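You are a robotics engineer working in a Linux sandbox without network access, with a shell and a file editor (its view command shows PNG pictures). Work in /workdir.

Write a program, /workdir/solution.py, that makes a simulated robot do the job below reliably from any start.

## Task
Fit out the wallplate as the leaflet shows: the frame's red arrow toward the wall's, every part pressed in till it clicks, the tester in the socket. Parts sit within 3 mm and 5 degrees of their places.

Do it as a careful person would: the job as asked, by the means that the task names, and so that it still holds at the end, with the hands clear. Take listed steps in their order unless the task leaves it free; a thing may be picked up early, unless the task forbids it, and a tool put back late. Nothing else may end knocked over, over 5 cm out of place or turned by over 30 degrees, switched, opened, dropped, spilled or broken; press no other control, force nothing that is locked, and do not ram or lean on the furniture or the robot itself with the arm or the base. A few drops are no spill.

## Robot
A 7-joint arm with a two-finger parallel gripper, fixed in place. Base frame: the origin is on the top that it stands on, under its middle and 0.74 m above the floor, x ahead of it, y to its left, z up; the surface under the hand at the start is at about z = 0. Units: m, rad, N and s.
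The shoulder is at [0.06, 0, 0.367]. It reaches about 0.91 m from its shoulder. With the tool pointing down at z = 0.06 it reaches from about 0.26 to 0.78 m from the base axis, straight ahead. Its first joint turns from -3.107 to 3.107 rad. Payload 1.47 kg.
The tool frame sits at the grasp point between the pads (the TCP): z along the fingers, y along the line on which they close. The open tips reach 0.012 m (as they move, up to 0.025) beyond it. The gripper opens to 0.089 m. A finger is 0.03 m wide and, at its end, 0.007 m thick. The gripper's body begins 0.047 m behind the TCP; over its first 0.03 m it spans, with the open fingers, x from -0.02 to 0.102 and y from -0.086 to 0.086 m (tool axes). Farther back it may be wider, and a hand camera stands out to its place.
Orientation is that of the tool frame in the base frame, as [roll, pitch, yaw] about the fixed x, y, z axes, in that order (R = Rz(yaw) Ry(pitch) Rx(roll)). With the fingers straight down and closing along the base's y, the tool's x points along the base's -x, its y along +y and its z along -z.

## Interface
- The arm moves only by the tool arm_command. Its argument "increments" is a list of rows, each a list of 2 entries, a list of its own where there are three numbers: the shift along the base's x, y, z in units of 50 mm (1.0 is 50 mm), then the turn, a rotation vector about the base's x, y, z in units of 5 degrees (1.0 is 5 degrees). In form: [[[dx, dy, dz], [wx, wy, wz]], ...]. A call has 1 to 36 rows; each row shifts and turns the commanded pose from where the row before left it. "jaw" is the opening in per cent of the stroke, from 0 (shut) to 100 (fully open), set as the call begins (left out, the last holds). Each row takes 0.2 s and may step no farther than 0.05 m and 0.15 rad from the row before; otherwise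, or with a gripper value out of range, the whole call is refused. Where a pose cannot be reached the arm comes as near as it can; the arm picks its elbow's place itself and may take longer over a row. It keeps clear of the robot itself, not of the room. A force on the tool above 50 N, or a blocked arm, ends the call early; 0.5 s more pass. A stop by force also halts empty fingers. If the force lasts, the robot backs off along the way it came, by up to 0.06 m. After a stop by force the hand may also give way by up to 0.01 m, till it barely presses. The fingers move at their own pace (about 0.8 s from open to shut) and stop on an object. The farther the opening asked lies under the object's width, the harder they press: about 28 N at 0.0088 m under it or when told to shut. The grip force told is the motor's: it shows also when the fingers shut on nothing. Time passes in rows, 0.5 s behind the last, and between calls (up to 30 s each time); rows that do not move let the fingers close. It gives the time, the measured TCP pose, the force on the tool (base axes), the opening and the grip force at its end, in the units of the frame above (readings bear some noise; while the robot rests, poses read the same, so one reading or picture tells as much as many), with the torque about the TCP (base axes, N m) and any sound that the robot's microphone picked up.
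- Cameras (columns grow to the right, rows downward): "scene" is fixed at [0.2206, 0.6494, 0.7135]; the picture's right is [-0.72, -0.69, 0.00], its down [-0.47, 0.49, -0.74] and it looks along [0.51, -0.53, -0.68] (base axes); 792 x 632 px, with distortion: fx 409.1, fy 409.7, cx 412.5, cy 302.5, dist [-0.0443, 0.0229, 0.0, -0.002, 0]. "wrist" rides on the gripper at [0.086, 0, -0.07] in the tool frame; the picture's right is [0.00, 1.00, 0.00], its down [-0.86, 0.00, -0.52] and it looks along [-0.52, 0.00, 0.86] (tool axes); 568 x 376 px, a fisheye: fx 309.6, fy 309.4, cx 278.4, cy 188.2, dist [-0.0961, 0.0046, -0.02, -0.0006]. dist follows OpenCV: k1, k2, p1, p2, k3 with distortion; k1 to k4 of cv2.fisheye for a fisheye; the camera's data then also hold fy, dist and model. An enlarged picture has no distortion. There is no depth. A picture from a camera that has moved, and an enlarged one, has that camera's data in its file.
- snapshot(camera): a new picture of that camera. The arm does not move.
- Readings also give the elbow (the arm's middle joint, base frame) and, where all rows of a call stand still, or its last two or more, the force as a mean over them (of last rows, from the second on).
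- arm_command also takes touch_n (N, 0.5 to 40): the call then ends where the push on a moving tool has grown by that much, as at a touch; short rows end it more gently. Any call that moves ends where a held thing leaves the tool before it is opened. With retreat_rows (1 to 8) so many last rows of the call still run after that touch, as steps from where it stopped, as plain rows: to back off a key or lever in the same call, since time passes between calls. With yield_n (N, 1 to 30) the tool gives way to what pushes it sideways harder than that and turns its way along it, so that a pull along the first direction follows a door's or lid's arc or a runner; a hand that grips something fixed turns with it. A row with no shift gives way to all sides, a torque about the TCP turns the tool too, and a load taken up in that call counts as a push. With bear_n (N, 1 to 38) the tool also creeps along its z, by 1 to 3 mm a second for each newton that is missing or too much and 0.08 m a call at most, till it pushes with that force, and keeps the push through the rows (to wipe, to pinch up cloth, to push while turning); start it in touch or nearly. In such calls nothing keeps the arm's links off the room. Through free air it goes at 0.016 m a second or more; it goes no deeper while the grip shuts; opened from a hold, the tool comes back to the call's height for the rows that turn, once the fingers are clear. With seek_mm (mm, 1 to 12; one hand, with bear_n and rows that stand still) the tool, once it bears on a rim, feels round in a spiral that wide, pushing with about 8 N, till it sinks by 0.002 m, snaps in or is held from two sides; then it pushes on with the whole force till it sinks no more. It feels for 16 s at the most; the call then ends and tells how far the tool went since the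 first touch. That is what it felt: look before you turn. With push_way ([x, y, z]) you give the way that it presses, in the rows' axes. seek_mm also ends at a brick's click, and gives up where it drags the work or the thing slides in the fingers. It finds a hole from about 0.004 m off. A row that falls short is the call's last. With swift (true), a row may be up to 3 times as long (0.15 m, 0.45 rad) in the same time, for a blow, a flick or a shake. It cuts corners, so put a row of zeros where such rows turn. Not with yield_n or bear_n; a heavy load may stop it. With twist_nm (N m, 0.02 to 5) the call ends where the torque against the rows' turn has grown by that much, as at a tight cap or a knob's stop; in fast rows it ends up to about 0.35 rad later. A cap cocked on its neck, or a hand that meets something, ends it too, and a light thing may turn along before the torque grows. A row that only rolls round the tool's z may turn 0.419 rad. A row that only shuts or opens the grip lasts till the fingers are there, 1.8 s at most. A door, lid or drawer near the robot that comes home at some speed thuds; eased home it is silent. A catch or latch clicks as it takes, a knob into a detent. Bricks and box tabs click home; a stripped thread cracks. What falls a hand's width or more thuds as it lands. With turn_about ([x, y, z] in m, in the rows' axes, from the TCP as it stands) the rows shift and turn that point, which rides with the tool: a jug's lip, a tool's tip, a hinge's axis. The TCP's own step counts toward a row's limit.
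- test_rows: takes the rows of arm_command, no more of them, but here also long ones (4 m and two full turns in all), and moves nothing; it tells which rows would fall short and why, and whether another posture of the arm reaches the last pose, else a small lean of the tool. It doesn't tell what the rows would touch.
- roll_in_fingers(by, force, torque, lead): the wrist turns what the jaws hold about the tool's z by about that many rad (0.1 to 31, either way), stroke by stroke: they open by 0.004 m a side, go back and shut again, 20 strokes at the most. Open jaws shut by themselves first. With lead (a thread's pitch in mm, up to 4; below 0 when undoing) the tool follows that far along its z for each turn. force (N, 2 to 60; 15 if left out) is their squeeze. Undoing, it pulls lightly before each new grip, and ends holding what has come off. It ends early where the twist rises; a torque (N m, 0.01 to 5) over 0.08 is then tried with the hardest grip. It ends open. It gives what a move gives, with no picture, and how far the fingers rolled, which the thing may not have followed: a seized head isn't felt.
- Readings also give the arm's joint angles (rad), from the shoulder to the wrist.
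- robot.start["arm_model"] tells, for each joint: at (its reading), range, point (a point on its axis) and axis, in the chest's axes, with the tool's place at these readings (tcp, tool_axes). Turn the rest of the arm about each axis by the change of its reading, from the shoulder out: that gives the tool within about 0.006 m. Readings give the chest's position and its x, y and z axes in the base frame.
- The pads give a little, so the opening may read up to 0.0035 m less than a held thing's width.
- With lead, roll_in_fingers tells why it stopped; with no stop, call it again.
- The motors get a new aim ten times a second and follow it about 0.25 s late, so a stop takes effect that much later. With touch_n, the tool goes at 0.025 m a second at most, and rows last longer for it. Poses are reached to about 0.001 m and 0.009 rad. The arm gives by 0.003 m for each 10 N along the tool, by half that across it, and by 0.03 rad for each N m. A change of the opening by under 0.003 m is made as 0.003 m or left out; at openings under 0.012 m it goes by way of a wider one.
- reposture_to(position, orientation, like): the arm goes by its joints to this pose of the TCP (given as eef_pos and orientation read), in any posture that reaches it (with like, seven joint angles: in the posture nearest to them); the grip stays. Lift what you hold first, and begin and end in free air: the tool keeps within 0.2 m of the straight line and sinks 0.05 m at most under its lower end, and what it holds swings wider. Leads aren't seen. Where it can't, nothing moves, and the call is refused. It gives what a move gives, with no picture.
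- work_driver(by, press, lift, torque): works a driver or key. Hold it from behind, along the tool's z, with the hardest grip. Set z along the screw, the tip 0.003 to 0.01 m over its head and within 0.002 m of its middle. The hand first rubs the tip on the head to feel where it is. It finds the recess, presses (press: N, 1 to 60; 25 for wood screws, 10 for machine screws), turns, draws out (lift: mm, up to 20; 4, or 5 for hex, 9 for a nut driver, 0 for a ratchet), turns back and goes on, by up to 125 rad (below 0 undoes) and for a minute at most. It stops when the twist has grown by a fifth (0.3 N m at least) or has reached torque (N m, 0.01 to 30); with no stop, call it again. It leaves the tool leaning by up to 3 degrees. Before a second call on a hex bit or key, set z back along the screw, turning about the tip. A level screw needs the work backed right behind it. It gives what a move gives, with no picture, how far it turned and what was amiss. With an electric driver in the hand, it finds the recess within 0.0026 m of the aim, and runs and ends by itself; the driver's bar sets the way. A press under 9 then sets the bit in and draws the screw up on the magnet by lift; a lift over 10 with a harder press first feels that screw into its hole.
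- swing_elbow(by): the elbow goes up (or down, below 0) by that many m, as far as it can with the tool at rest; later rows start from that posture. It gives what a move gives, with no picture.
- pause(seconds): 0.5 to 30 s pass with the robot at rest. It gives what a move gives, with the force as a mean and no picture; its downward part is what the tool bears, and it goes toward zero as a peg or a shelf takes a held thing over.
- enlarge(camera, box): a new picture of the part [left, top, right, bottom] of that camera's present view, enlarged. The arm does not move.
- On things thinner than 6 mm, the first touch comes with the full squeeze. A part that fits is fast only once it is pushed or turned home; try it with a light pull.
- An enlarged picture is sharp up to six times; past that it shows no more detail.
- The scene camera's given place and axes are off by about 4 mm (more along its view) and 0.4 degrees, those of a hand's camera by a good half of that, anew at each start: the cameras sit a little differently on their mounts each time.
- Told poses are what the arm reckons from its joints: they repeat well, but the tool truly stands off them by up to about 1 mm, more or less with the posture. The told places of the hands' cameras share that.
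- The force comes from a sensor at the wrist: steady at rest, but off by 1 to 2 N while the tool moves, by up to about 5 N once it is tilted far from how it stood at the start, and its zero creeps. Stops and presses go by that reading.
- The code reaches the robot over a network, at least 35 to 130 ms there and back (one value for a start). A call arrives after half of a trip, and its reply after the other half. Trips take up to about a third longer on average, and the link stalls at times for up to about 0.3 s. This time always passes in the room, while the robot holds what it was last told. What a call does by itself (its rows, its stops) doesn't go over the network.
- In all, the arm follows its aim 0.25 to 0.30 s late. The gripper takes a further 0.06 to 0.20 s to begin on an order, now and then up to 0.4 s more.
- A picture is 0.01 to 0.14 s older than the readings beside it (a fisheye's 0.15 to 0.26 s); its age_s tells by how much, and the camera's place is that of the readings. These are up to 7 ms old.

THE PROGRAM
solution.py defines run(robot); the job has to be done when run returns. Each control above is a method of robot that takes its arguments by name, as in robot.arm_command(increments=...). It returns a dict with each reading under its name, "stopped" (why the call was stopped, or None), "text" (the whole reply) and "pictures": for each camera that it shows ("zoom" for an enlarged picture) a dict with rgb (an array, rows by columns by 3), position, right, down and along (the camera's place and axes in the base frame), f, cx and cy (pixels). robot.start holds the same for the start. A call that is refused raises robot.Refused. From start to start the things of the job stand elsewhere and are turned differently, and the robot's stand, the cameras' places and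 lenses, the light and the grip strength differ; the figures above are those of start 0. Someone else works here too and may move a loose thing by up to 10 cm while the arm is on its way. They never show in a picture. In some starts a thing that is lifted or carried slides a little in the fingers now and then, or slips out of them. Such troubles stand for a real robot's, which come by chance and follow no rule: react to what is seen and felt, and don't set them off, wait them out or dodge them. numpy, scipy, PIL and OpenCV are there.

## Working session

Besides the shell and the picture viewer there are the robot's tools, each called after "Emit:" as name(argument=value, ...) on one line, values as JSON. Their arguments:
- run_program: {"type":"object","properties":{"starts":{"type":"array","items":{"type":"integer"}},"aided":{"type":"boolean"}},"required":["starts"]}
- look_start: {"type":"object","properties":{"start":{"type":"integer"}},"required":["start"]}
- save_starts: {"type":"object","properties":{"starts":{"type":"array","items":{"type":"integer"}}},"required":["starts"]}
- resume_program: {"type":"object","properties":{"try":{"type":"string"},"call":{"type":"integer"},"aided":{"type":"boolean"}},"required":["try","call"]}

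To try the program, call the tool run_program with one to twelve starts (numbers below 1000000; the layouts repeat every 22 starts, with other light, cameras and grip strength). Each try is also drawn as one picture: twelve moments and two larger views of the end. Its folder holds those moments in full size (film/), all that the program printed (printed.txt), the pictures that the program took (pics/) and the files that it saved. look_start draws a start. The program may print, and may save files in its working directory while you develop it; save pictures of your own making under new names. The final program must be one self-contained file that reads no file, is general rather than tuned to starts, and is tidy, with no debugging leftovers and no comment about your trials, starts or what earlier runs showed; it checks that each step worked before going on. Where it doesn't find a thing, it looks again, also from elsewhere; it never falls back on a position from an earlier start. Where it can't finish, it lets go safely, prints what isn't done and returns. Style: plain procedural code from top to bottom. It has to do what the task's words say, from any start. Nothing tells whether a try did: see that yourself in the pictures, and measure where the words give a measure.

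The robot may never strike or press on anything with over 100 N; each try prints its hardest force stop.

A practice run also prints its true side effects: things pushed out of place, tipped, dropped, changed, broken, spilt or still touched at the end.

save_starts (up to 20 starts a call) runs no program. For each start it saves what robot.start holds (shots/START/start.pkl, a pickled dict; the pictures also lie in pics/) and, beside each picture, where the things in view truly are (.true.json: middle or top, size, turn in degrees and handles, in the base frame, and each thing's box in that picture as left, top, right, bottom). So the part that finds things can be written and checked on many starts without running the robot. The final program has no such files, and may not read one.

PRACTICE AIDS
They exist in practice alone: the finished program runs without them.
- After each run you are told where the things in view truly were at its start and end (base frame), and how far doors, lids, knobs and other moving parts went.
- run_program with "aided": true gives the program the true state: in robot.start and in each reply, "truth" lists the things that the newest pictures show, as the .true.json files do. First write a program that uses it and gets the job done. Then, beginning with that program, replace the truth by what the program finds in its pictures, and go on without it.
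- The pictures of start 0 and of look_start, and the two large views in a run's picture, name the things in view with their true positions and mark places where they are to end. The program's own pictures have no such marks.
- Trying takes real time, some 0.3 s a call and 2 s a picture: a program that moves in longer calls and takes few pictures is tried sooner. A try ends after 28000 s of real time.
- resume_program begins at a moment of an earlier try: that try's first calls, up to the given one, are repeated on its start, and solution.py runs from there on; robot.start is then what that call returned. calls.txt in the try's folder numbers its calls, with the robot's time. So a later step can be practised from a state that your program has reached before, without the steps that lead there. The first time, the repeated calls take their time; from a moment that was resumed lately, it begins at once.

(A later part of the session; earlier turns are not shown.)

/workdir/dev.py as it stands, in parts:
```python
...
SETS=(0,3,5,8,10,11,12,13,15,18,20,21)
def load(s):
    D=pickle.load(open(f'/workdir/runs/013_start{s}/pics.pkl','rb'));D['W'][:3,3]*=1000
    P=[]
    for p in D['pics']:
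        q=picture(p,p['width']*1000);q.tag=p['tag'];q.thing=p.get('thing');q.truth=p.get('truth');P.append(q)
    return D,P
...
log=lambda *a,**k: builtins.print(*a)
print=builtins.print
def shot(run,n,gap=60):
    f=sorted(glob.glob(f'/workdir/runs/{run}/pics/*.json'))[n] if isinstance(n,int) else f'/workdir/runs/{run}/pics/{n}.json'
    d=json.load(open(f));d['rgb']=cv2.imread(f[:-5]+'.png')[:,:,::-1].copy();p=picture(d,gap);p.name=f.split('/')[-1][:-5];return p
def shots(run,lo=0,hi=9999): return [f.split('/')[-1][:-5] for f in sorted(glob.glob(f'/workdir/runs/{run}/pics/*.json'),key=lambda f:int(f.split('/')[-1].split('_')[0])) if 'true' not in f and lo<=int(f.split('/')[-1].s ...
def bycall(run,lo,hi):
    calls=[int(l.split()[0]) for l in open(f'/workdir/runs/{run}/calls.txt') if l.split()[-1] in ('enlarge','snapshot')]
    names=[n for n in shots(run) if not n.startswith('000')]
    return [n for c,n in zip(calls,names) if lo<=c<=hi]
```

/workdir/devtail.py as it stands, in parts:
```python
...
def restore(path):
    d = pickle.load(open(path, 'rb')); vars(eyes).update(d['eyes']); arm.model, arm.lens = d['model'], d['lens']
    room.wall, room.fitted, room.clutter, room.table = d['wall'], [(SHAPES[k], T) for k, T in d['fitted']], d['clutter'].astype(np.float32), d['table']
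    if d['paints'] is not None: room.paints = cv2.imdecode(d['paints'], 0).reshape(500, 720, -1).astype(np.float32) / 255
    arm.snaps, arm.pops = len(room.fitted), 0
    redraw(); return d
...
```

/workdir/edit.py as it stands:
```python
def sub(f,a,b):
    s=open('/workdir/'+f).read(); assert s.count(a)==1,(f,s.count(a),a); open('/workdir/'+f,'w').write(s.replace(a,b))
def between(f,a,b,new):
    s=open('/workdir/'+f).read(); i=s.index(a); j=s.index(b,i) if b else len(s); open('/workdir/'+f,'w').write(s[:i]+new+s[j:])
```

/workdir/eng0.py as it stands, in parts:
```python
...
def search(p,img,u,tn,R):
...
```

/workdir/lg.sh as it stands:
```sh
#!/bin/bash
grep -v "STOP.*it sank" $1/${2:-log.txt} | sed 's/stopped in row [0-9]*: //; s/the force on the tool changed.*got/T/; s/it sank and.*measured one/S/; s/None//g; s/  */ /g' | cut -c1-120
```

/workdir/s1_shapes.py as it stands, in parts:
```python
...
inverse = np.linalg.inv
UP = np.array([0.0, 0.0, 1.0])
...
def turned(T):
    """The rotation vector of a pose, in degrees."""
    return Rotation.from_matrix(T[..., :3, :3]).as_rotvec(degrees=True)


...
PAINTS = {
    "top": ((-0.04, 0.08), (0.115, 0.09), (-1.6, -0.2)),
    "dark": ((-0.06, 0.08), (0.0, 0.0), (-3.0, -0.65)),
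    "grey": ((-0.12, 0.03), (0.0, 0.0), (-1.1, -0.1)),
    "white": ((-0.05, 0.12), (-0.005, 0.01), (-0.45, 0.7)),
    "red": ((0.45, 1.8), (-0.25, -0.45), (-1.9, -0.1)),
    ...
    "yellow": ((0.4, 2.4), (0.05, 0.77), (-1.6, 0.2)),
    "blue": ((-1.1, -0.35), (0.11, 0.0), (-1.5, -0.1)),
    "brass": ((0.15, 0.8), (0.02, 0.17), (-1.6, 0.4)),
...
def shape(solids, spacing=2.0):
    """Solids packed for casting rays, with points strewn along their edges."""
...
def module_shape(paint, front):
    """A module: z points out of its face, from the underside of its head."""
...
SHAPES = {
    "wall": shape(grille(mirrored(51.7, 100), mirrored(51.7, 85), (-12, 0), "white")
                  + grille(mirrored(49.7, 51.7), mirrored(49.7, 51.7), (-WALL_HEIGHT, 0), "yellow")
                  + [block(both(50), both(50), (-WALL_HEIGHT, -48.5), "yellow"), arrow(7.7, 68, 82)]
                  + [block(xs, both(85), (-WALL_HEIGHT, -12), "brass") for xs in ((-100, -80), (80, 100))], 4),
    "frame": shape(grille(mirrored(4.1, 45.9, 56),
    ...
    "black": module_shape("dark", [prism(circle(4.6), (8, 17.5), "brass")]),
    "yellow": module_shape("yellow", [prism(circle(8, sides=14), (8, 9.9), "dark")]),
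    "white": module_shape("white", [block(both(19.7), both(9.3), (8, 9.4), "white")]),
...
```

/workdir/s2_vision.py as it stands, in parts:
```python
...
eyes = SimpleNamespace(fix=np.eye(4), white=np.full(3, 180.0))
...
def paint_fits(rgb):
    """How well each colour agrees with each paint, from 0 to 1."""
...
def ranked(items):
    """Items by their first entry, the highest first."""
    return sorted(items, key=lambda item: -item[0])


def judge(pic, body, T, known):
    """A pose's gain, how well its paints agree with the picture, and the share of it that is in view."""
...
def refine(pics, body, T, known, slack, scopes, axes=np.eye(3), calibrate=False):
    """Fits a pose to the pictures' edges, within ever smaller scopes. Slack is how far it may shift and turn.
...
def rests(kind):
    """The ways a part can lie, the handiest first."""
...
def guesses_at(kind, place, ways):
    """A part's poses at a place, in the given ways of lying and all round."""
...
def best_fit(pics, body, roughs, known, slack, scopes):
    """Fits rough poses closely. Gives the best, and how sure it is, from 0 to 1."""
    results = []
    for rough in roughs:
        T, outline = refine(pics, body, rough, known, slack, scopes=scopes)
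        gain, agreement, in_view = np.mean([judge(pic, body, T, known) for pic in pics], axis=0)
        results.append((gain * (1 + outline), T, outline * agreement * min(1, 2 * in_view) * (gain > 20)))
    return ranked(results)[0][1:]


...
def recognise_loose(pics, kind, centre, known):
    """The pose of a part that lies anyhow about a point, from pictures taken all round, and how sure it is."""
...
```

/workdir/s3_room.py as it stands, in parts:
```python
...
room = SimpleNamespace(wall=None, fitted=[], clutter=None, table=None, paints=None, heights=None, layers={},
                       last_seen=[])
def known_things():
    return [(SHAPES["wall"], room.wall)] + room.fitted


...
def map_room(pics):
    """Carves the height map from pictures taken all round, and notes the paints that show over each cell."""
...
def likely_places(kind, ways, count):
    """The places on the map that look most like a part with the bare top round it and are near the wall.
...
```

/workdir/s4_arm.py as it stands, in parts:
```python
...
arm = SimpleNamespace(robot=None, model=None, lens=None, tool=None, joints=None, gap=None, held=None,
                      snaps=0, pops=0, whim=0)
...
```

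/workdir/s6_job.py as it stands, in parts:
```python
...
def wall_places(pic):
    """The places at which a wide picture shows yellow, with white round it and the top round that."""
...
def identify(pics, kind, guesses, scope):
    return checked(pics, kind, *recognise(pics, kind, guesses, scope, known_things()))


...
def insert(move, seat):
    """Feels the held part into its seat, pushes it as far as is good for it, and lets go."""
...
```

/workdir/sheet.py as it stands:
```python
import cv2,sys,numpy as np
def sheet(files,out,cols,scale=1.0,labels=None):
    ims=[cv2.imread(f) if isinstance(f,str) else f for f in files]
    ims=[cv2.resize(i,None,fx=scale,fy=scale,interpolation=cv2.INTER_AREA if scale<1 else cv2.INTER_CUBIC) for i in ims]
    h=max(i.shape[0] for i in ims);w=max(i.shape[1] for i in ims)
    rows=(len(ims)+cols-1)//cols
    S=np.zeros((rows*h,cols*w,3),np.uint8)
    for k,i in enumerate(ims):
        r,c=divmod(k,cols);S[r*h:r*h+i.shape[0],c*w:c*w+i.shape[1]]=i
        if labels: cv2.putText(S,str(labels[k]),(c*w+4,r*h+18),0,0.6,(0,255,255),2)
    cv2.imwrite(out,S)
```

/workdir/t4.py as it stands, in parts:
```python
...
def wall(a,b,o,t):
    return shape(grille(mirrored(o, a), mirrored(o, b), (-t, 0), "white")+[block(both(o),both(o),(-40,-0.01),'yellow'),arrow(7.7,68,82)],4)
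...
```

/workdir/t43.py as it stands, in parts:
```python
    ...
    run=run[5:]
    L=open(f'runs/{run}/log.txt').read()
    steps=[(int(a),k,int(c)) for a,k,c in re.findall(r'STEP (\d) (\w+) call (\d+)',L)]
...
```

View /workdir/tmp/a.png

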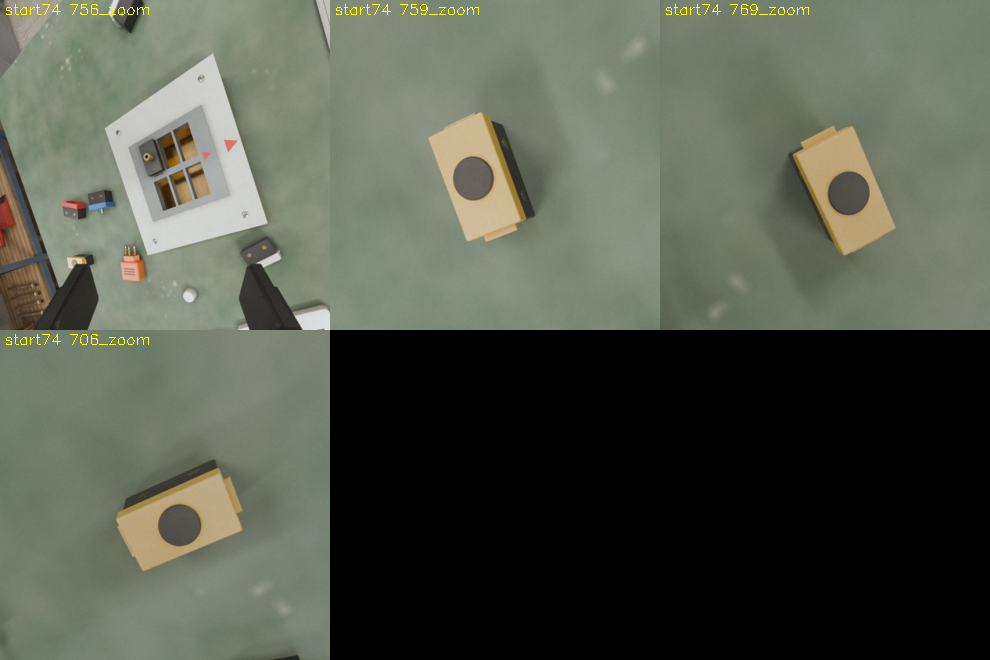

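```bash
cd /workdir && cat dev.py | sed -n 1,60p | cut -c1-200; cat > t51.py <<'E'
from dev import *
restore('runs/026_start74/state2.pkl')
print(eyes.white)
for n,(x,y) in (('759_zoom',(140,140)),('769_zoom',(185,150)),('706_zoom',(215,165))):
    rgb=cv2.imread(f'runs/026_start74/pics/{n}.png')[...,::-1].astype(np.float32)
    s=rgb.shape[0]/330
    v=rgb[int(y*s)-4:int(y*s)+4,int(x*s)-4:int(x*s)+4].mean((0,1))
    logs=np.log(v/eyes.white+0.06)
    print(n,v,'warm',logs[0]-logs[2],'green',logs[1]-(logs[0]+logs[2])/2,'light',logs.mean(),dict(zip(PAINTS,paint_fits(v).round(2))))
E
python3 t51.py
```

```text
import os;os.environ['OPENBLAS_NUM_THREADS']='1'
import pickle,time,sys,glob,json,numpy;numpy.set_printoptions(suppress=True,linewidth=200)
exec(''.join(open(f).read() for f in sorted(glob.glob('/workdir/s[0-9]_*.py'))))
from sheet import sheet
KIND={'grey support frame':'frame','white cover plate':'cover','white dimmer knob':'knob','orange socket tester':'tester','white switch module':'white','blue dimmer module':'blue','yellow bell push mo
SETS=(0,3,5,8,10,11,12,13,15,18,20,21)
def load(s):
    D=pickle.load(open(f'/workdir/runs/013_start{s}/pics.pkl','rb'));D['W'][:3,3]*=1000
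    P=[]
    for p in D['pics']:
        q=picture(p,p['width']*1000);q.tag=p['tag'];q.thing=p.get('thing');q.truth=p.get('truth');P.append(q)
    return D,P
def draw(pic,body,T,known=(),im=None):
    im=np.ascontiguousarray(pic.rgb[:,:,::-1]).copy() if im is None else im
    idx,w=edges_seen(pic,body,T,known)
    for a,b in zip(pixels(pic,moved(T,body.marks[idx]))[0],w): cv2.circle(im,tuple(np.round(a*16).astype(int)),24,(0,255,0) if b==1 else (255,0,255),-1,cv2.LINE_AA,4)
    return im
COL=np.array([(0,110,0),(30,30,30),(150,120,120),(255,255,255),(0,0,255),(0,128,255),(0,255,255),(255,0,0),(60,110,150)],np.uint8)
def labels(pic): return COL[paint_fits(blurred(pic,1)).argmax(-1)]
exec(open('/workdir/devtail.py').read().split('real_run')[0])
log=lambda *a,**k: builtins.print(*a)
print=builtins.print
def shot(run,n,gap=60):
    f=sorted(glob.glob(f'/workdir/runs/{run}/pics/*.json'))[n] if isinstance(n,int) else f'/workdir/runs/{run}/pics/{n}.json'
    d=json.load(open(f));d['rgb']=cv2.imread(f[:-5]+'.png')[:,:,::-1].copy();p=picture(d,gap);p.name=f.split('/')[-1][:-5];return p
def shots(run,lo=0,hi=9999): return [f.split('/')[-1][:-5] for f in sorted(glob.glob(f'/workdir/runs/{run}/pics/*.json'),key=lambda f:int(f.split('/')[-1].split('_')[0])) if 'true' not in f and lo<=in
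def bycall(run,lo,hi):
    calls=[int(l.split()[0]) for l in open(f'/workdir/runs/{run}/calls.txt') if l.split()[-1] in ('enlarge','snapshot')]
    names=[n for n in shots(run) if not n.startswith('000')]
    return [n for c,n in zip(calls,names) if lo<=c<=hi]
[241.81818182 232.5203252  225.45454545]
759_zoom [205.09375 185.17188 148.8125 ] warm 0.2320615823272643 green 0.057341831288983014 light -0.19328233008182127 {'top': np.float32(0.33), 'dark': np.float32(0.0), 'grey': np.float32(0.09), 'white': np.float32(0.36), 'red': np.float32(0.0), 'orange': np.float32(0.0), 'yellow': np.float32(0.36), 'blue': np.float32(0.0), 'brass': np.float32(1.0)}
769_zoom [190.1875   165.6875   121.734375] warm 0.34425024182995123 green 0.08075249012868108 light -0.3118649147378075 {'top': np.float32(0.07), 'dark': np.float32(0.0), 'grey': np.float32(0.0), 'white': np.float32(0.04), 'red': np.float32(0.0), 'orange': np.float32(0.0), 'yellow': np.float32(0.75), 'blue': np.float32(0.0), 'brass': np.float32(1.0)}
706_zoom [189.04688 168.6875  132.89062] warm 0.2594085749175626 green 0.06048178237958993 light -0.281788838484861 {'top': np.float32(0.24), 'dark': np.float32(0.01), 'grey': np.float32(0.05), 'white': np.float32(0.25), 'red': np.float32(0.0), 'orange': np.float32(0.0), 'yellow': np.float32(0.48), 'blue': np.float32(0.0), 'brass': np.float32(1.0)}
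```

```bash
cd /workdir && ls -t t*.py | head -14 | tr '\n' ' '; echo; for f in t48.py t2.py t7.py; do echo "--- $f"; cut -c1-220 $f; done; grep -l wall_places t*.py
```

```text
t51.py t50.py t49.py t48.py t47.py t46.py t45.py t44.py t43.py t42.py t41.py t40.py t36.py t35.py 
--- t48.py
import glob,re,collections
acc=collections.defaultdict(list);low=[]
for f in sorted(glob.glob('runs/02[0145]_*/log.txt')):
    if '025_start65' in f: continue
    L=[l for l in open(f).read().split('\n') if 'REFUSED' not in l and 'STOP' not in l]
    for i,l in enumerate(L[:-3]):
        if l.startswith('  identify') and L[i+1].split()[0] in('cost','margin','move') and not L[i-1].startswith('  last'):
            w=l.split();flat=abs(float(re.search(r'\[(.*?)\]',l).group(1).split()[2]))<46
            if flat: acc[w[1]].append((float(w[3]),f[5:16]))
        if l.startswith('  last') and float(l.split()[1])<0.6:
            nx=L[i+2] if L[i+1].startswith('  identify') else L[i+1]
            q=L[i+1].split()[1:4] if L[i+1].startswith('  identify') else ''
            low.append((float(l.split()[1]),' '.join(q),'ok' if 'picked' in nx else nx.split(':')[-1][5:32],f[5:16]))
for k,v in acc.items(): print(k,len(v),[a for a in sorted(v) if a[0]<0.68])
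for l in sorted(low): print(*l)
--- t2.py
from dev import *
ims=[];res={}
for s in SETS:
    D,P=load(s);eyes.fix=np.eye(4)
    S=[p for p in P if p.tag=='survey'];balance_white(S[3])
    Wp=[p for p in P if p.tag in('wall','wallnear')]
    t=time.time();W=D['W']
    W,q=recognise([p for p in P if p.tag=='wallnear'][0],'wall',[W],15,[])
    W,o=refine(Wp,SHAPES['wall'],W,[],(5,5,0.03,0.05,0.05,5),scopes=(5,3,2,1.2,0.8),calibrate=True)
    print(s,W[:3,3].round(1),turned(W).round(2),round(q,2),round(o,2),'fix',eyes.fix[:3,3].round(2),turned(eyes.fix).round(2),round(time.time()-t,1))
    known=[(SHAPES['wall'],W)];line=''
    res[s]=dict(W=W,fix=eyes.fix,white=eyes.white,parts={})
    for i,p in enumerate(P):
        if p.tag in KIND:
            k=KIND[p.tag];c=np.array(p.thing['centre'])*1000;t=time.time()
            T,q=recognise(p,k,guesses_at(k,(c[0]+4,c[1]-5,4 if c[2]>14 else 0),rests(k)[:2]),15,known)
            T,m=right_way_round([p],k,T,known)
            e=moved(T,SHAPES[k].middle[None])[0]-c;dy=(heading(T[:3,0])-p.thing['yaw']+90)%180-90
            line+=' %s %.2f %.1f %.0f°%s|'%(k[:3],q,np.hypot(*e[:2]),dy if k!='knob' else 0,' m%.0f'%m if k in('frame','tester') else '')
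            res[s]['parts'][i]=(k,T,q)
            if q<0.55: ims.append(cv2.resize(draw(p,SHAPES[k],T,known),(300,300)))
    print('   ',line,round(time.time()-t,2))
pickle.dump(res,open('tmp/res.pkl','wb'))
sheet(ims[:18],'tmp/a.png',6)
--- t7.py
from dev import *
res=pickle.load(open('tmp/res.pkl','rb'));maps=pickle.load(open('tmp/maps.pkl','rb'))
def things(s):
    d={}
    for f in glob.glob(f'shots/{s}/pics/*.true.json'):
        for t in json.load(open(f))['things']: d[(t['name'],tuple(t['centre']))]=t
    D,P=load(s)
    for p in P:
        for t in p.truth or []: d[(t['name'],tuple(t['centre']))]=t
    return list(d.values())
if __name__=='__main__':
  for s in SETS:
    m=maps[s];room.wall=res[s]['W'];room.clutter=m['clutter'].astype(np.float32);room.table=m['table'];room.paints=m['paints'].astype(np.float32);redraw()
    TH=things(s);line='';t0=time.time()
    for k in ('frame','cover','black','yellow','white','red','blue','tester','knob'):
        pl=likely_places(k,rests(k)[:2],8)
        for t in TH:
            if KIND.get(t['name'])==k:
                d=[np.hypot(*(p[:2]-1000*np.array(t['centre'][:2]))) for p in pl]+[999]
                line+=' %s#%d %.0f'%(k[:3],np.argmin(d),min(d))
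    print(s,line,round(time.time()-t0,1))
    print('    low:',[(t['name'][:12],int(1000*t['foot_top_z'][1]),int(under(grown(room.heights,8),1000*np.array(t['centre'])))) for t in TH if under(grown(room.heights,8),1000*np.array(t['centre']))<1000*t['foot_top_z']
```

```bash
cd /workdir && for f in t40.py t41.py t42.py t44.py t45.py t46.py t49.py; do echo "--- $f"; head -c 420 $f; echo; done
```

```text
--- t40.py
exec(open('dev.py').read())
ims=[]
for r in ('024_start40','024_start34','024_start42','024_start7'):
    n=shots(r)
    print(r,n[:6])
    ims.append(cv2.resize(cv2.imread(f'runs/{r}/pics/000_scene.png'),(471,376)))
    ims.append(cv2.imread(f'runs/{r}/pics/000_wrist.png'))
    ims.append(cv2.imread(f'runs/{r}/pics/{[x for x in n if not x.startswith("000")][0]}.png'))
rows=[np.hstack(ims[3*i:3*i+3]) for i in range(4
--- t41.py
exec(open('dev.py').read())
for r in sorted(glob.glob('runs/02[014]_*')):
    r=r[5:]
    n=[x for x in shots(r) if not x.startswith('000')]
    wide=shot(r,n[0],88.8); zoom=shot(r,n[1],88.8)
    eyes.fix=np.eye(4); balance_white(wide); prepare(wide)
    fits, seen = shown(wide, wide.fits, GRID + 35 * UP)
    yellow = cv2.GaussianBlur(fits[..., PAINT["yellow"]] * seen, (0, 0), 30 / CELL)
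    out=[]
    P=peaks_of(yel
--- t42.py
exec(open('dev.py').read())
for r in sorted(glob.glob('runs/02[14]_*')):
    r=r[5:]
    n=[x for x in shots(r) if not x.startswith('000')]
    wide=shot(r,n[0],88.8)
    eyes.fix=np.eye(4); balance_white(wide); prepare(wide)
    fits, seen = shown(wide, wide.fits, GRID + 35 * UP)
    shares = [cv2.GaussianBlur(fits[..., PAINT[paint]] * seen, (0, 0), size / CELL) for paint, size in (("yellow", 25), ("white", 60), ("t
--- t44.py
from dev import *
run='024_start28'
restore(f'runs/{run}/state9.pkl')
pic=shot(run,'735_zoom',88.8)
T=shift(322,-79.5,0.1)@turn(z=-6)
forget('knob',T,pic)
arm.joints=np.array([0,0,0,1.5,0,1.5,0.]);arm.gap=60
i,j=int((322+300)/CELL),int((-79.5+900)/CELL);h=room.heights[i-16:i+17,j-16:j+17][::-1,::-1]
for r in h: print(' '.join('%3d'%v if v else '  .' for v in r))
def show():
    o=reachable_grasps('knob',T,PINCHES['kn
--- t45.py
from dev import *
run=sys.argv[1]
names=[n for n in shots(run) if not n.startswith('000')][:7];print(names)
d=restore(f'runs/{run}/state0.pkl')
pics=[shot(run,n,88.8) for n in names if 'zoom' in n][:5]
ims=[draw(p,SHAPES['wall'],room.wall) for p in pics]
print([i.shape for i in ims])
sheet([cv2.resize(i,(640,640),interpolation=cv2.INTER_AREA) for i in ims],'tmp/a.png',3)

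--- t46.py
from dev import *
rng=np.random.default_rng(0)
for run in sorted(glob.glob('runs/02[45]_*')):
    run=run[5:]
    try: d=restore(f'runs/{run}/state0.pkl')
    except: continue
    W=room.wall.copy()
    names=[n for n in shots(run) if not n.startswith('000')][:8]
    pics=[shot(run,n,88.8) for n in names if 'zoom' in n][:5]
    eyes.fix=np.eye(4)
    T0,q=recognise(pics[:1],'wall',guesses_at("wall", W[:3,3]*(1,1,0), 
--- t49.py
from dev import *
import re
def likely2(kind, ways, count):
    body = SHAPES[kind]
    span = round((body.radius + 12) / CELL)
    x, y = np.mgrid[-span:span + 1, -span:span + 1] * CELL
    rays = unit(np.c_[x.ravel(), y.ravel(), np.full(x.size, -5000)])
    paints = np.ascontiguousarray(np.moveaxis(room.paints, -1, 0))
    paints[PAINT["dark"]] = np.maximum(paints[PAINT["dark"]], 0.6 * paints[PAINT["grey"]])
    be
```

```bash
cd /workdir && cat > t52.py <<'E'
from dev import *
log=lambda *a,**k: None
OLD=PAINTS['yellow'];NEW=((0.28, 2.4), (0.04, 0.77), (-1.6, 0.2))
line=''
for run in sorted(glob.glob('runs/02[456]_*')):
    run=run[5:]
    try: restore(f'runs/{run}/state0.pkl')
    except Exception: continue
    W=room.wall; n=[x for x in shots(run) if not x.startswith('000')][0]; o=[]
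    for Y in (OLD,NEW):
        PAINTS['yellow']=Y; eyes.fix=np.eye(4)
        o.append([round(np.hypot(*(p-W[:3,3])[:2])) for p in wall_places(shot(run,n,88.8))])
    if o[0]!=o[1] and (len(o[0])!=len(o[1]) or abs(np.array(o[0])-o[1]).max()>10): print(run,o)
res=pickle.load(open('tmp/res.pkl','rb'))
for s in SETS:
    D,P=load(s);eyes.fix,eyes.white,room.wall,room.fitted=res[s]['fix'],res[s]['white'],res[s]['W'],[];line=''
    for i,(k,T,q) in res[s]['parts'].items():
        if k in('yellow','white'):
            for Y in (OLD,NEW):
                PAINTS['yellow']=Y
                g={r:round(float(judge(P[i],SHAPES[r],T,known_things())[0])) for r in('yellow','white')}
                line+=f" {k[0]} {g['yellow']}/{g['white']}"
            line+=' |'
    print(s,line)
restore('runs/026_start74/state2.pkl')
for Y in (OLD,NEW):
    PAINTS['yellow']=Y
    for n,c in (('759_zoom',(255,304,0)),('769_zoom',(255,304,0)),('706_zoom',(313,322,0))):
        p=shot('026_start74',n,88.8);T,q=identify([p],'yellow',guesses_at('yellow',c,rests('yellow')),20);print(n,round(q,2),T[:3,3].round(),[round(float(judge(p,SHAPES[r],T,known_things())[0])) for r in('yellow','white')])
E
python3 t52.py
```

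```text
024_start0 [[38, 520], [39, 376]]
024_start1 [[19], [23, 455]]
024_start25 [[40, 305], [40, 646]]
024_start28 [[27, 303], [31, 481]]
024_start31 [[41], [41, 493]]
024_start36 [[34], [38, 443]]
024_start42 [[10, 538], [13, 360]]
024_start43 [[4, 470], [20, 297]]
024_start7 [[6, 447], [17, 450]]
024_start8 [[4, 295], [5, 263]]
025_start45 [[25, 561], [28, 545]]
025_start47 [[42], [43, 535]]
025_start50 [[25, 303], [29, 472]]
025_start55 [[38, 291], [42, 544]]
025_start56 [[54, 534], [619, 666]]
025_start57 [[20, 452], [18, 501]]
025_start58 [[40, 522], [45, 326]]
025_start59 [[32], [33, 476]]
025_start62 [[32], [32, 440]]
025_start63 [[6, 511], [15, 272]]
025_start64 [[34, 274], [34, 441]]
025_start65 [[15], [19, 481]]
026_start62 [[32], [32, 445]]
026_start65 [[19], [23, 487]]
026_start66 [[39, 492], [45, 319]]
026_start68 [[], [398, 441]]
026_start70 [[7, 492], [7, 511]]
026_start71 [[40], [43, 506]]
026_start73 [[5, 278], [20, 418]]
026_start74 [[24, 549], [4, 356]]
026_start75 [[12, 421], [23, 467]]
026_start76 [[56, 353], [403, 514]]
026_start82 [[36, 551], [38, 303]]
026_start83 [[14, 475], [15, 447]]
0  w 261/601 w 276/604 | w 217/645 w 233/645 | y 671/251 y 676/251 |
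3  y 560/131 y 564/130 | w 228/650 w 237/650 | w 148/513 w 178/513 |
5  w -172/479 w 123/479 | w 247/688 w 255/689 | y 624/201 y 660/201 |
8  w -90/723 w -8/722 | w 128/535 w 164/536 | y 524/-69 y 531/-68 |
10  w 250/653 w 271/653 | w 32/696 w 60/697 | y 696/330 y 707/331 |
11  w -89/737 w -50/737 | w 248/674 w 252/674 | y 576/152 y 590/152 |
12  w -34/668 w 54/669 | w 126/552 w 135/551 | y 623/74 y 654/74 |
13  w 18/506 w 39/506 | w -285/664 w -264/664 | y 526/203 y 608/202 |
15  w 110/489 w 149/489 | w -206/689 w -180/688 | y 619/-114 y 685/-114 |
18  w 103/459 w 120/459 | w 66/645 w 86/645 | y 658/-240 y 714/-240 |
20  w 30/662 w 90/662 | y 327/-76 y 355/-76 | w -148/671 w -87/671 |
21  w 284/642 w 305/642 | w -21/732 w -15/732 | y 535/228 y 607/228 |
  identify yellow white 0.0 [226.5 320.   23.2] [  88.   44. -101.] 1
759_zoom 0.0 [227. 320.  23.] [-223, -216]
  identify yellow black 0.0 [224.8 319.4  22. ] [ 0.  0. 98.] 1
769_zoom 0.0 [225. 319.  22.] [0, 0]
  identify yellow yellow 0.65 [313.2 321.8  22. ] [ -0.  -0. 120.] 1
706_zoom 0.65 [313. 322.  22.] [148, -615]
  identify yellow white 0.0 [226.5 320.   23.2] [  88.   44. -101.] 1
759_zoom 0.0 [227. 320.  23.] [-223, -216]
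  identify yellow black 0.0 [224.4 321.5  22. ] [ 0.  0. 98.] 1
769_zoom 0.0 [224. 321.  22.] [0, 0]
  identify yellow yellow 0.86 [313.2 321.8  22. ] [ -0.  -0. 120.] 1
706_zoom 0.86 [313. 322.  22.] [430, -615]
```

```bash
cd /workdir && python3 - <<'E'
from edit import *
sub('s1_shapes.py','''    "blue": ((-1.1''','''    "glossy yellow": ((0.28, 2.4), (0.04, 0.77), (-1.6, 0.2)),
    "blue": ((-1.1''')
sub('s1_shapes.py','"yellow": module_shape("yellow",','"yellow": module_shape("glossy yellow",')
sub('devtail.py',"    arm.snaps, arm.pops = len(room.fitted), 0","    if room.paints is not None and room.paints.shape[2] == 9: room.paints = np.insert(room.paints, 7, room.paints[..., 6], axis=2)\n    arm.snaps, arm.pops = len(room.fitted), 0")
sub('dev.py','(0,255,255),(255,0,0)','(0,255,255),(0,220,220),(255,0,0)')
E
cat > t53.py <<'E'
from dev import *
import re
log=lambda *a,**k: None
for run in sorted(glob.glob('runs/02[56]_*')):
    run=run[5:]
    try:
        restore(f'runs/{run}/state0.pkl'); L=open(f'runs/{run}/log.txt').read().split('STEP 2')[1].split('  cost')[0]
    except Exception: continue
    at=np.array([float(x) for x in re.findall(r'\[([^\]]*)\]',[l for l in L.split('\n') if 'identify' in l][-1])[0].split()])
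    rank=lambda:([np.hypot(*(p-at)[:2])<25 for p in likely_places('yellow',rests('yellow'),8)]+[True]).index(True)
    old=rank()
    n=int(re.search(r'STEP 0 frame call (\d+)',open(f'runs/{run}/log.txt').read()).group(1))
    map_room([shot(run,x,88.8) for x in bycall(run,0,n) if 'zoom' not in x][-8:])
    print(run[9:],old,rank(),end=' | ',flush=True)
E
python3 t53.py
```

```text
45 1 0 | 47 0 0 | 50 1 1 | 55 0 0 | 56 0 0 | 57 0 0 | 58 0 0 | 59 0 0 | 62 0 0 | 63 0 0 | 64 0 0 | 65 0 0 | 62 0 0 | 65 0 0 | 66 0 0 | 68 0 0 | 70 0 0 | 71 0 0 | 73 0 0 | 74 0 0 | 75 0 0 | 76 0 0 | 82 0 0 | 83 0 0 | 
```

```bash
cd /workdir && ./lg.sh runs/026_start74 | awk '/STEP 7/{f=1} /STEP 8/{f=0} f' | grep -E -A3 "survey|69\." | head -40; cat t43.py | cut -c1-200
```

```text
 survey 8
 strange []
 identify cover cover 0.0 [561.1 180.7 70.9] [-2. -1. 46.] 4
 identify cover cover 0.0 [358.6 -71.6 11. ] [ 0. 0. 65.] 1
--
 survey 8
 strange []
 identify cover cover 0.0 [561.2 180.2 69.3] [-0. 0. 46.] 4
 identify cover cover 0.0 [375.1 -57.2 11. ] [-0. 0. 75.] 1
 identify cover cover 0.0 [382.2 -44.5 11. ] [ 0. 0. 17.] 2
 identify cover cover 0.0 [848. 177.4 11. ] [ -0. 0. 108.] 1
--
 identify cover cover 0.0 [611. -80.4 11. ] [ -0. 0. 169.] 2
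 identify cover cover 0.06 [ 777. -189.9 11. ] [-0. 0. 37.] 1
 identify cover cover 0.06 [ 776.9 -189.9 11. ] [-0. 0. 37.] 2
 identify cover cover 0.0 [ 241.5 -100.1 11. ] [-0. -0. 74.] 1
--
 identify cover cover 0.0 [406.5 169.7 11. ] [ 0. 0. 33.] 1
 identify cover cover 0.0 [400.8 148.1 11. ] [ -0. 0. 143.] 2
 identify cover cover 0.0 [ -9.9 -86.2 11. ] [-0. 0. 58.] 1
 identify cover cover 0.0 [-42.2 -68.6 11. ] [ 0. -0. 32.] 2
--
 survey 8
 strange []
 identify cover cover 0.55 [561.8 180.3 69.4] [ -1. -0. -134.] 4
 cost 6.8
 move False 6.8 lean 1 0 gap 13.2 [425. 380. 11.]
 last 0.73 [-0.2 -0.3 -0. ]
from dev import *
import re
def test(run,step,kind,names,gap=88.8):
    restore(f'runs/{run}/state{step}.pkl')
    pics=[shot(run,n,gap) for n in names]
    t=time.time()
    T,q=recognise_loose(pics,kind,room.wall[:3,3]+10*UP,known_things())
    print(run,step,kind,round(q,2),(inverse(room.wall)@T)[:3,3].round(1),turned(inverse(room.wall)@T).round(),np.round(np.mean([judge(p,SHAPES[kind],T,known_things()) for p in pics],0),2),round(time.t
test('024_start1',7,'cover',['1071_zoom','1077_zoom','1081_zoom','1085_zoom'])
# every retry's round of views at the wall
for run in sorted(glob.glob('runs/02[014]_*')):
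    run=run[5:]
    L=open(f'runs/{run}/log.txt').read()
    steps=[(int(a),k,int(c)) for a,k,c in re.findall(r'STEP (\d) (\w+) call (\d+)',L)]
    calls=[(int(l.split()[0]),l.split()[-1]) for l in open(f'runs/{run}/calls.txt') if l.split()[-1] in ('enlarge','snapshot')]
    names=[n for n in shots(run) if not n.startswith('000')]
    for i in range(1,len(calls)-4):
        if calls[i][1]=='snapshot' and calls[i+1][1]=='enlarge' and steps and calls[i][0]>steps[0][2]:
            st=[s for s in steps if s[2]<calls[i][0]][-1]
            if st[0] in (0,6,7): test(run,st[0],'frame' if st[0]==0 else 'cover',names[i+1:i+5])
```

```bash
cd /workdir && cat > t54.py <<'E'
from dev import *
import re
def best_fit(pics, body, roughs, known, slack, scopes):
    results = []
    for rough in roughs:
        T, outline = refine(pics, body, rough, known, slack, scopes=scopes)
        gain, agreement, in_view = np.mean([judge(pic, body, T, known) for pic in pics], axis=0)
        results.append((gain * (1 + outline), T, (round(gain),round(outline,2),round(agreement,2),round(in_view,2))))
    return ranked(results)[0][1:]
import dev; dev.best_fit=best_fit
def test(run,step,kind,names,gap=88.8):
    restore(f'runs/{run}/state{step}.pkl')
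    pics=[shot(run,n,gap) for n in names]
    T,q=recognise_loose(pics,kind,room.wall[:3,3]+20*UP,known_things())
    print(run,step,kind,[float(x) for x in q],(inverse(room.wall)@T)[:3,3].round(1),turned(inverse(room.wall)@T).round(),flush=True)
test('024_start1',7,'cover',['1071_zoom','1077_zoom','1081_zoom','1085_zoom'])
for run in sorted(glob.glob('runs/02[456]_*')):
    run=run[5:]
    L=open(f'runs/{run}/log.txt').read()
    steps=[(int(a),k,int(c)) for a,k,c in re.findall(r'STEP (\d) (\w+) call (\d+)',L)]
    calls=[(int(l.split()[0]),l.split()[-1]) for l in open(f'runs/{run}/calls.txt') if l.split()[-1] in ('enlarge','snapshot')]
    names=[n for n in shots(run) if not n.startswith('000')];done={}
    for i in range(1,len(calls)-4):
        if calls[i][1]=='snapshot' and calls[i+1][1]=='enlarge' and steps and calls[i][0]>steps[0][2]:
            st=[s for s in steps if s[2]<calls[i][0]][-1]
            done[st[0]]=done.get(st[0],0)+1
            if st[0] in (5,6,7) and done[st[0]]<(4 if st[0]==7 else 2): test(run,st[0],'cover',names[i+1:i+5])
E
timeout 550 python3 t54.py
```

```text
024_start1 7 cover [612.0, 0.61, 0.98, 1.0] [-1.5  0.6 16.6] [-0. -0. -0.]
024_start0 6 cover [-1666.0, 0.19, 0.78, 1.0] [-9.9 20.5 84.2] [  5.  -3. 179.]
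024_start1 7 cover [612.0, 0.61, 0.98, 1.0] [-1.5  0.6 16.6] [-0. -0. -0.]
024_start1 7 cover [499.0, 0.57, 0.98, 1.0] [-1.4  0.3 16.6] [ 0.  0. -0.]
024_start1 7 cover [461.0, 0.52, 0.98, 1.0] [-1.7 -0.  17.1] [ 1. -0. -0.]
024_start28 6 cover [0.0, 0.0, 0.0, 0.0] [ 20.7  -2.2 -86.1] [  1. -30.   5.]
025_start50 6 cover [0.0, 0.0, 0.0, 0.0] [ 20.8   3.3 -82.1] [  1. -30.   5.]
025_start57 6 cover [0.0, 0.0, 0.0, 0.0] [ 22.7  -0.  -88.6] [  1. -30.   5.]
025_start62 5 cover [-2157.0, 0.12, 0.63, 1.0] [  8.9  12.6 132.1] [ 34. -33. 173.]
026_start68 6 cover [-2773.0, 0.07, 0.66, 1.0] [ -9.7  23.3 103.3] [   3.    1. -174.]
026_start70 6 cover [0.0, 0.0, 0.0, 0.0] [ 26.8   2.8 -95.5] [ -1. -30.  -5.]
026_start74 7 cover [-77.0, 0.42, 0.92, 1.0] [ 5.5 -0.9 18.3] [  -1.    3. -178.]
026_start74 7 cover [-34.0, 0.52, 0.93, 1.0] [ 5.8 -0.4 16.8] [   1.    0. -179.]
026_start74 7 cover [40.0, 0.58, 0.94, 1.0] [ 5.3 -0.2 16.9] [-0. -1.  1.]
026_start83 6 cover [0.0, 0.0, 0.0, 0.0] [ 26.5   4.9 -88.4] [ -1. -30.  -5.]
```

```bash
cd /workdir && python3 - <<'E'
from edit import *
sub('s2_vision.py','''    """Fits rough poses closely. Gives the best, and how sure it is, from 0 to 1."""
    results = []
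''','''    """Fits rough poses closely. Gives the best, and how sure it is, from 0 to 1.

    A pose must explain the paints better than the known things do, save the cover's, which may lie white on white.
    """
    results, least = [], -400 if body is SHAPES["cover"] else 20
''')
sub('s2_vision.py','(gain > 20)))','(gain > least)))')
E
./mk.sh final && awk 'length>120{print FILENAME": "FNR}' solution.py; python3 -m pyflakes solution.py 2>/dev/null; grep -n -E "DEV|log\(|hook|checkpoint" solution.py; wc -l solution.py; cat mk.sh
```

```text
1750 solution.py
289:    green = np.log(rgb) @ [-0.5, 1, -0.5]
297:    logs = np.log(rgb / eyes.white.astype(np.float32) + 0.06)
426:    images = [np.log(blurred(pic, 1) + 20) for pic in pics]
493:    reds = np.log(sample(blurred(pic, 1.5), pixels(pic, moved(T, np.array([spots], float)))[0])[0, :, 0] + 10)
578:    steps = abs(np.diff(np.log(rgb[:, :, 1:].sum(-1) + 20))).max(-1)
1750 solution.py
#!/bin/bash
# mk.sh [experiment.py]: dev build;  mk.sh final: clean build
cd /workdir
if [ "$1" = final ]; then cat s[0-9]_*.py | grep -v '# DEV$' > solution.py; else cat s[0-9]_*.py $1 devtail.py > solution.py; fi
python3 -m py_compile solution.py && wc -l solution.py
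```

```bash
cd /workdir && ./mk.sh
```

```text
1819 solution.py
```

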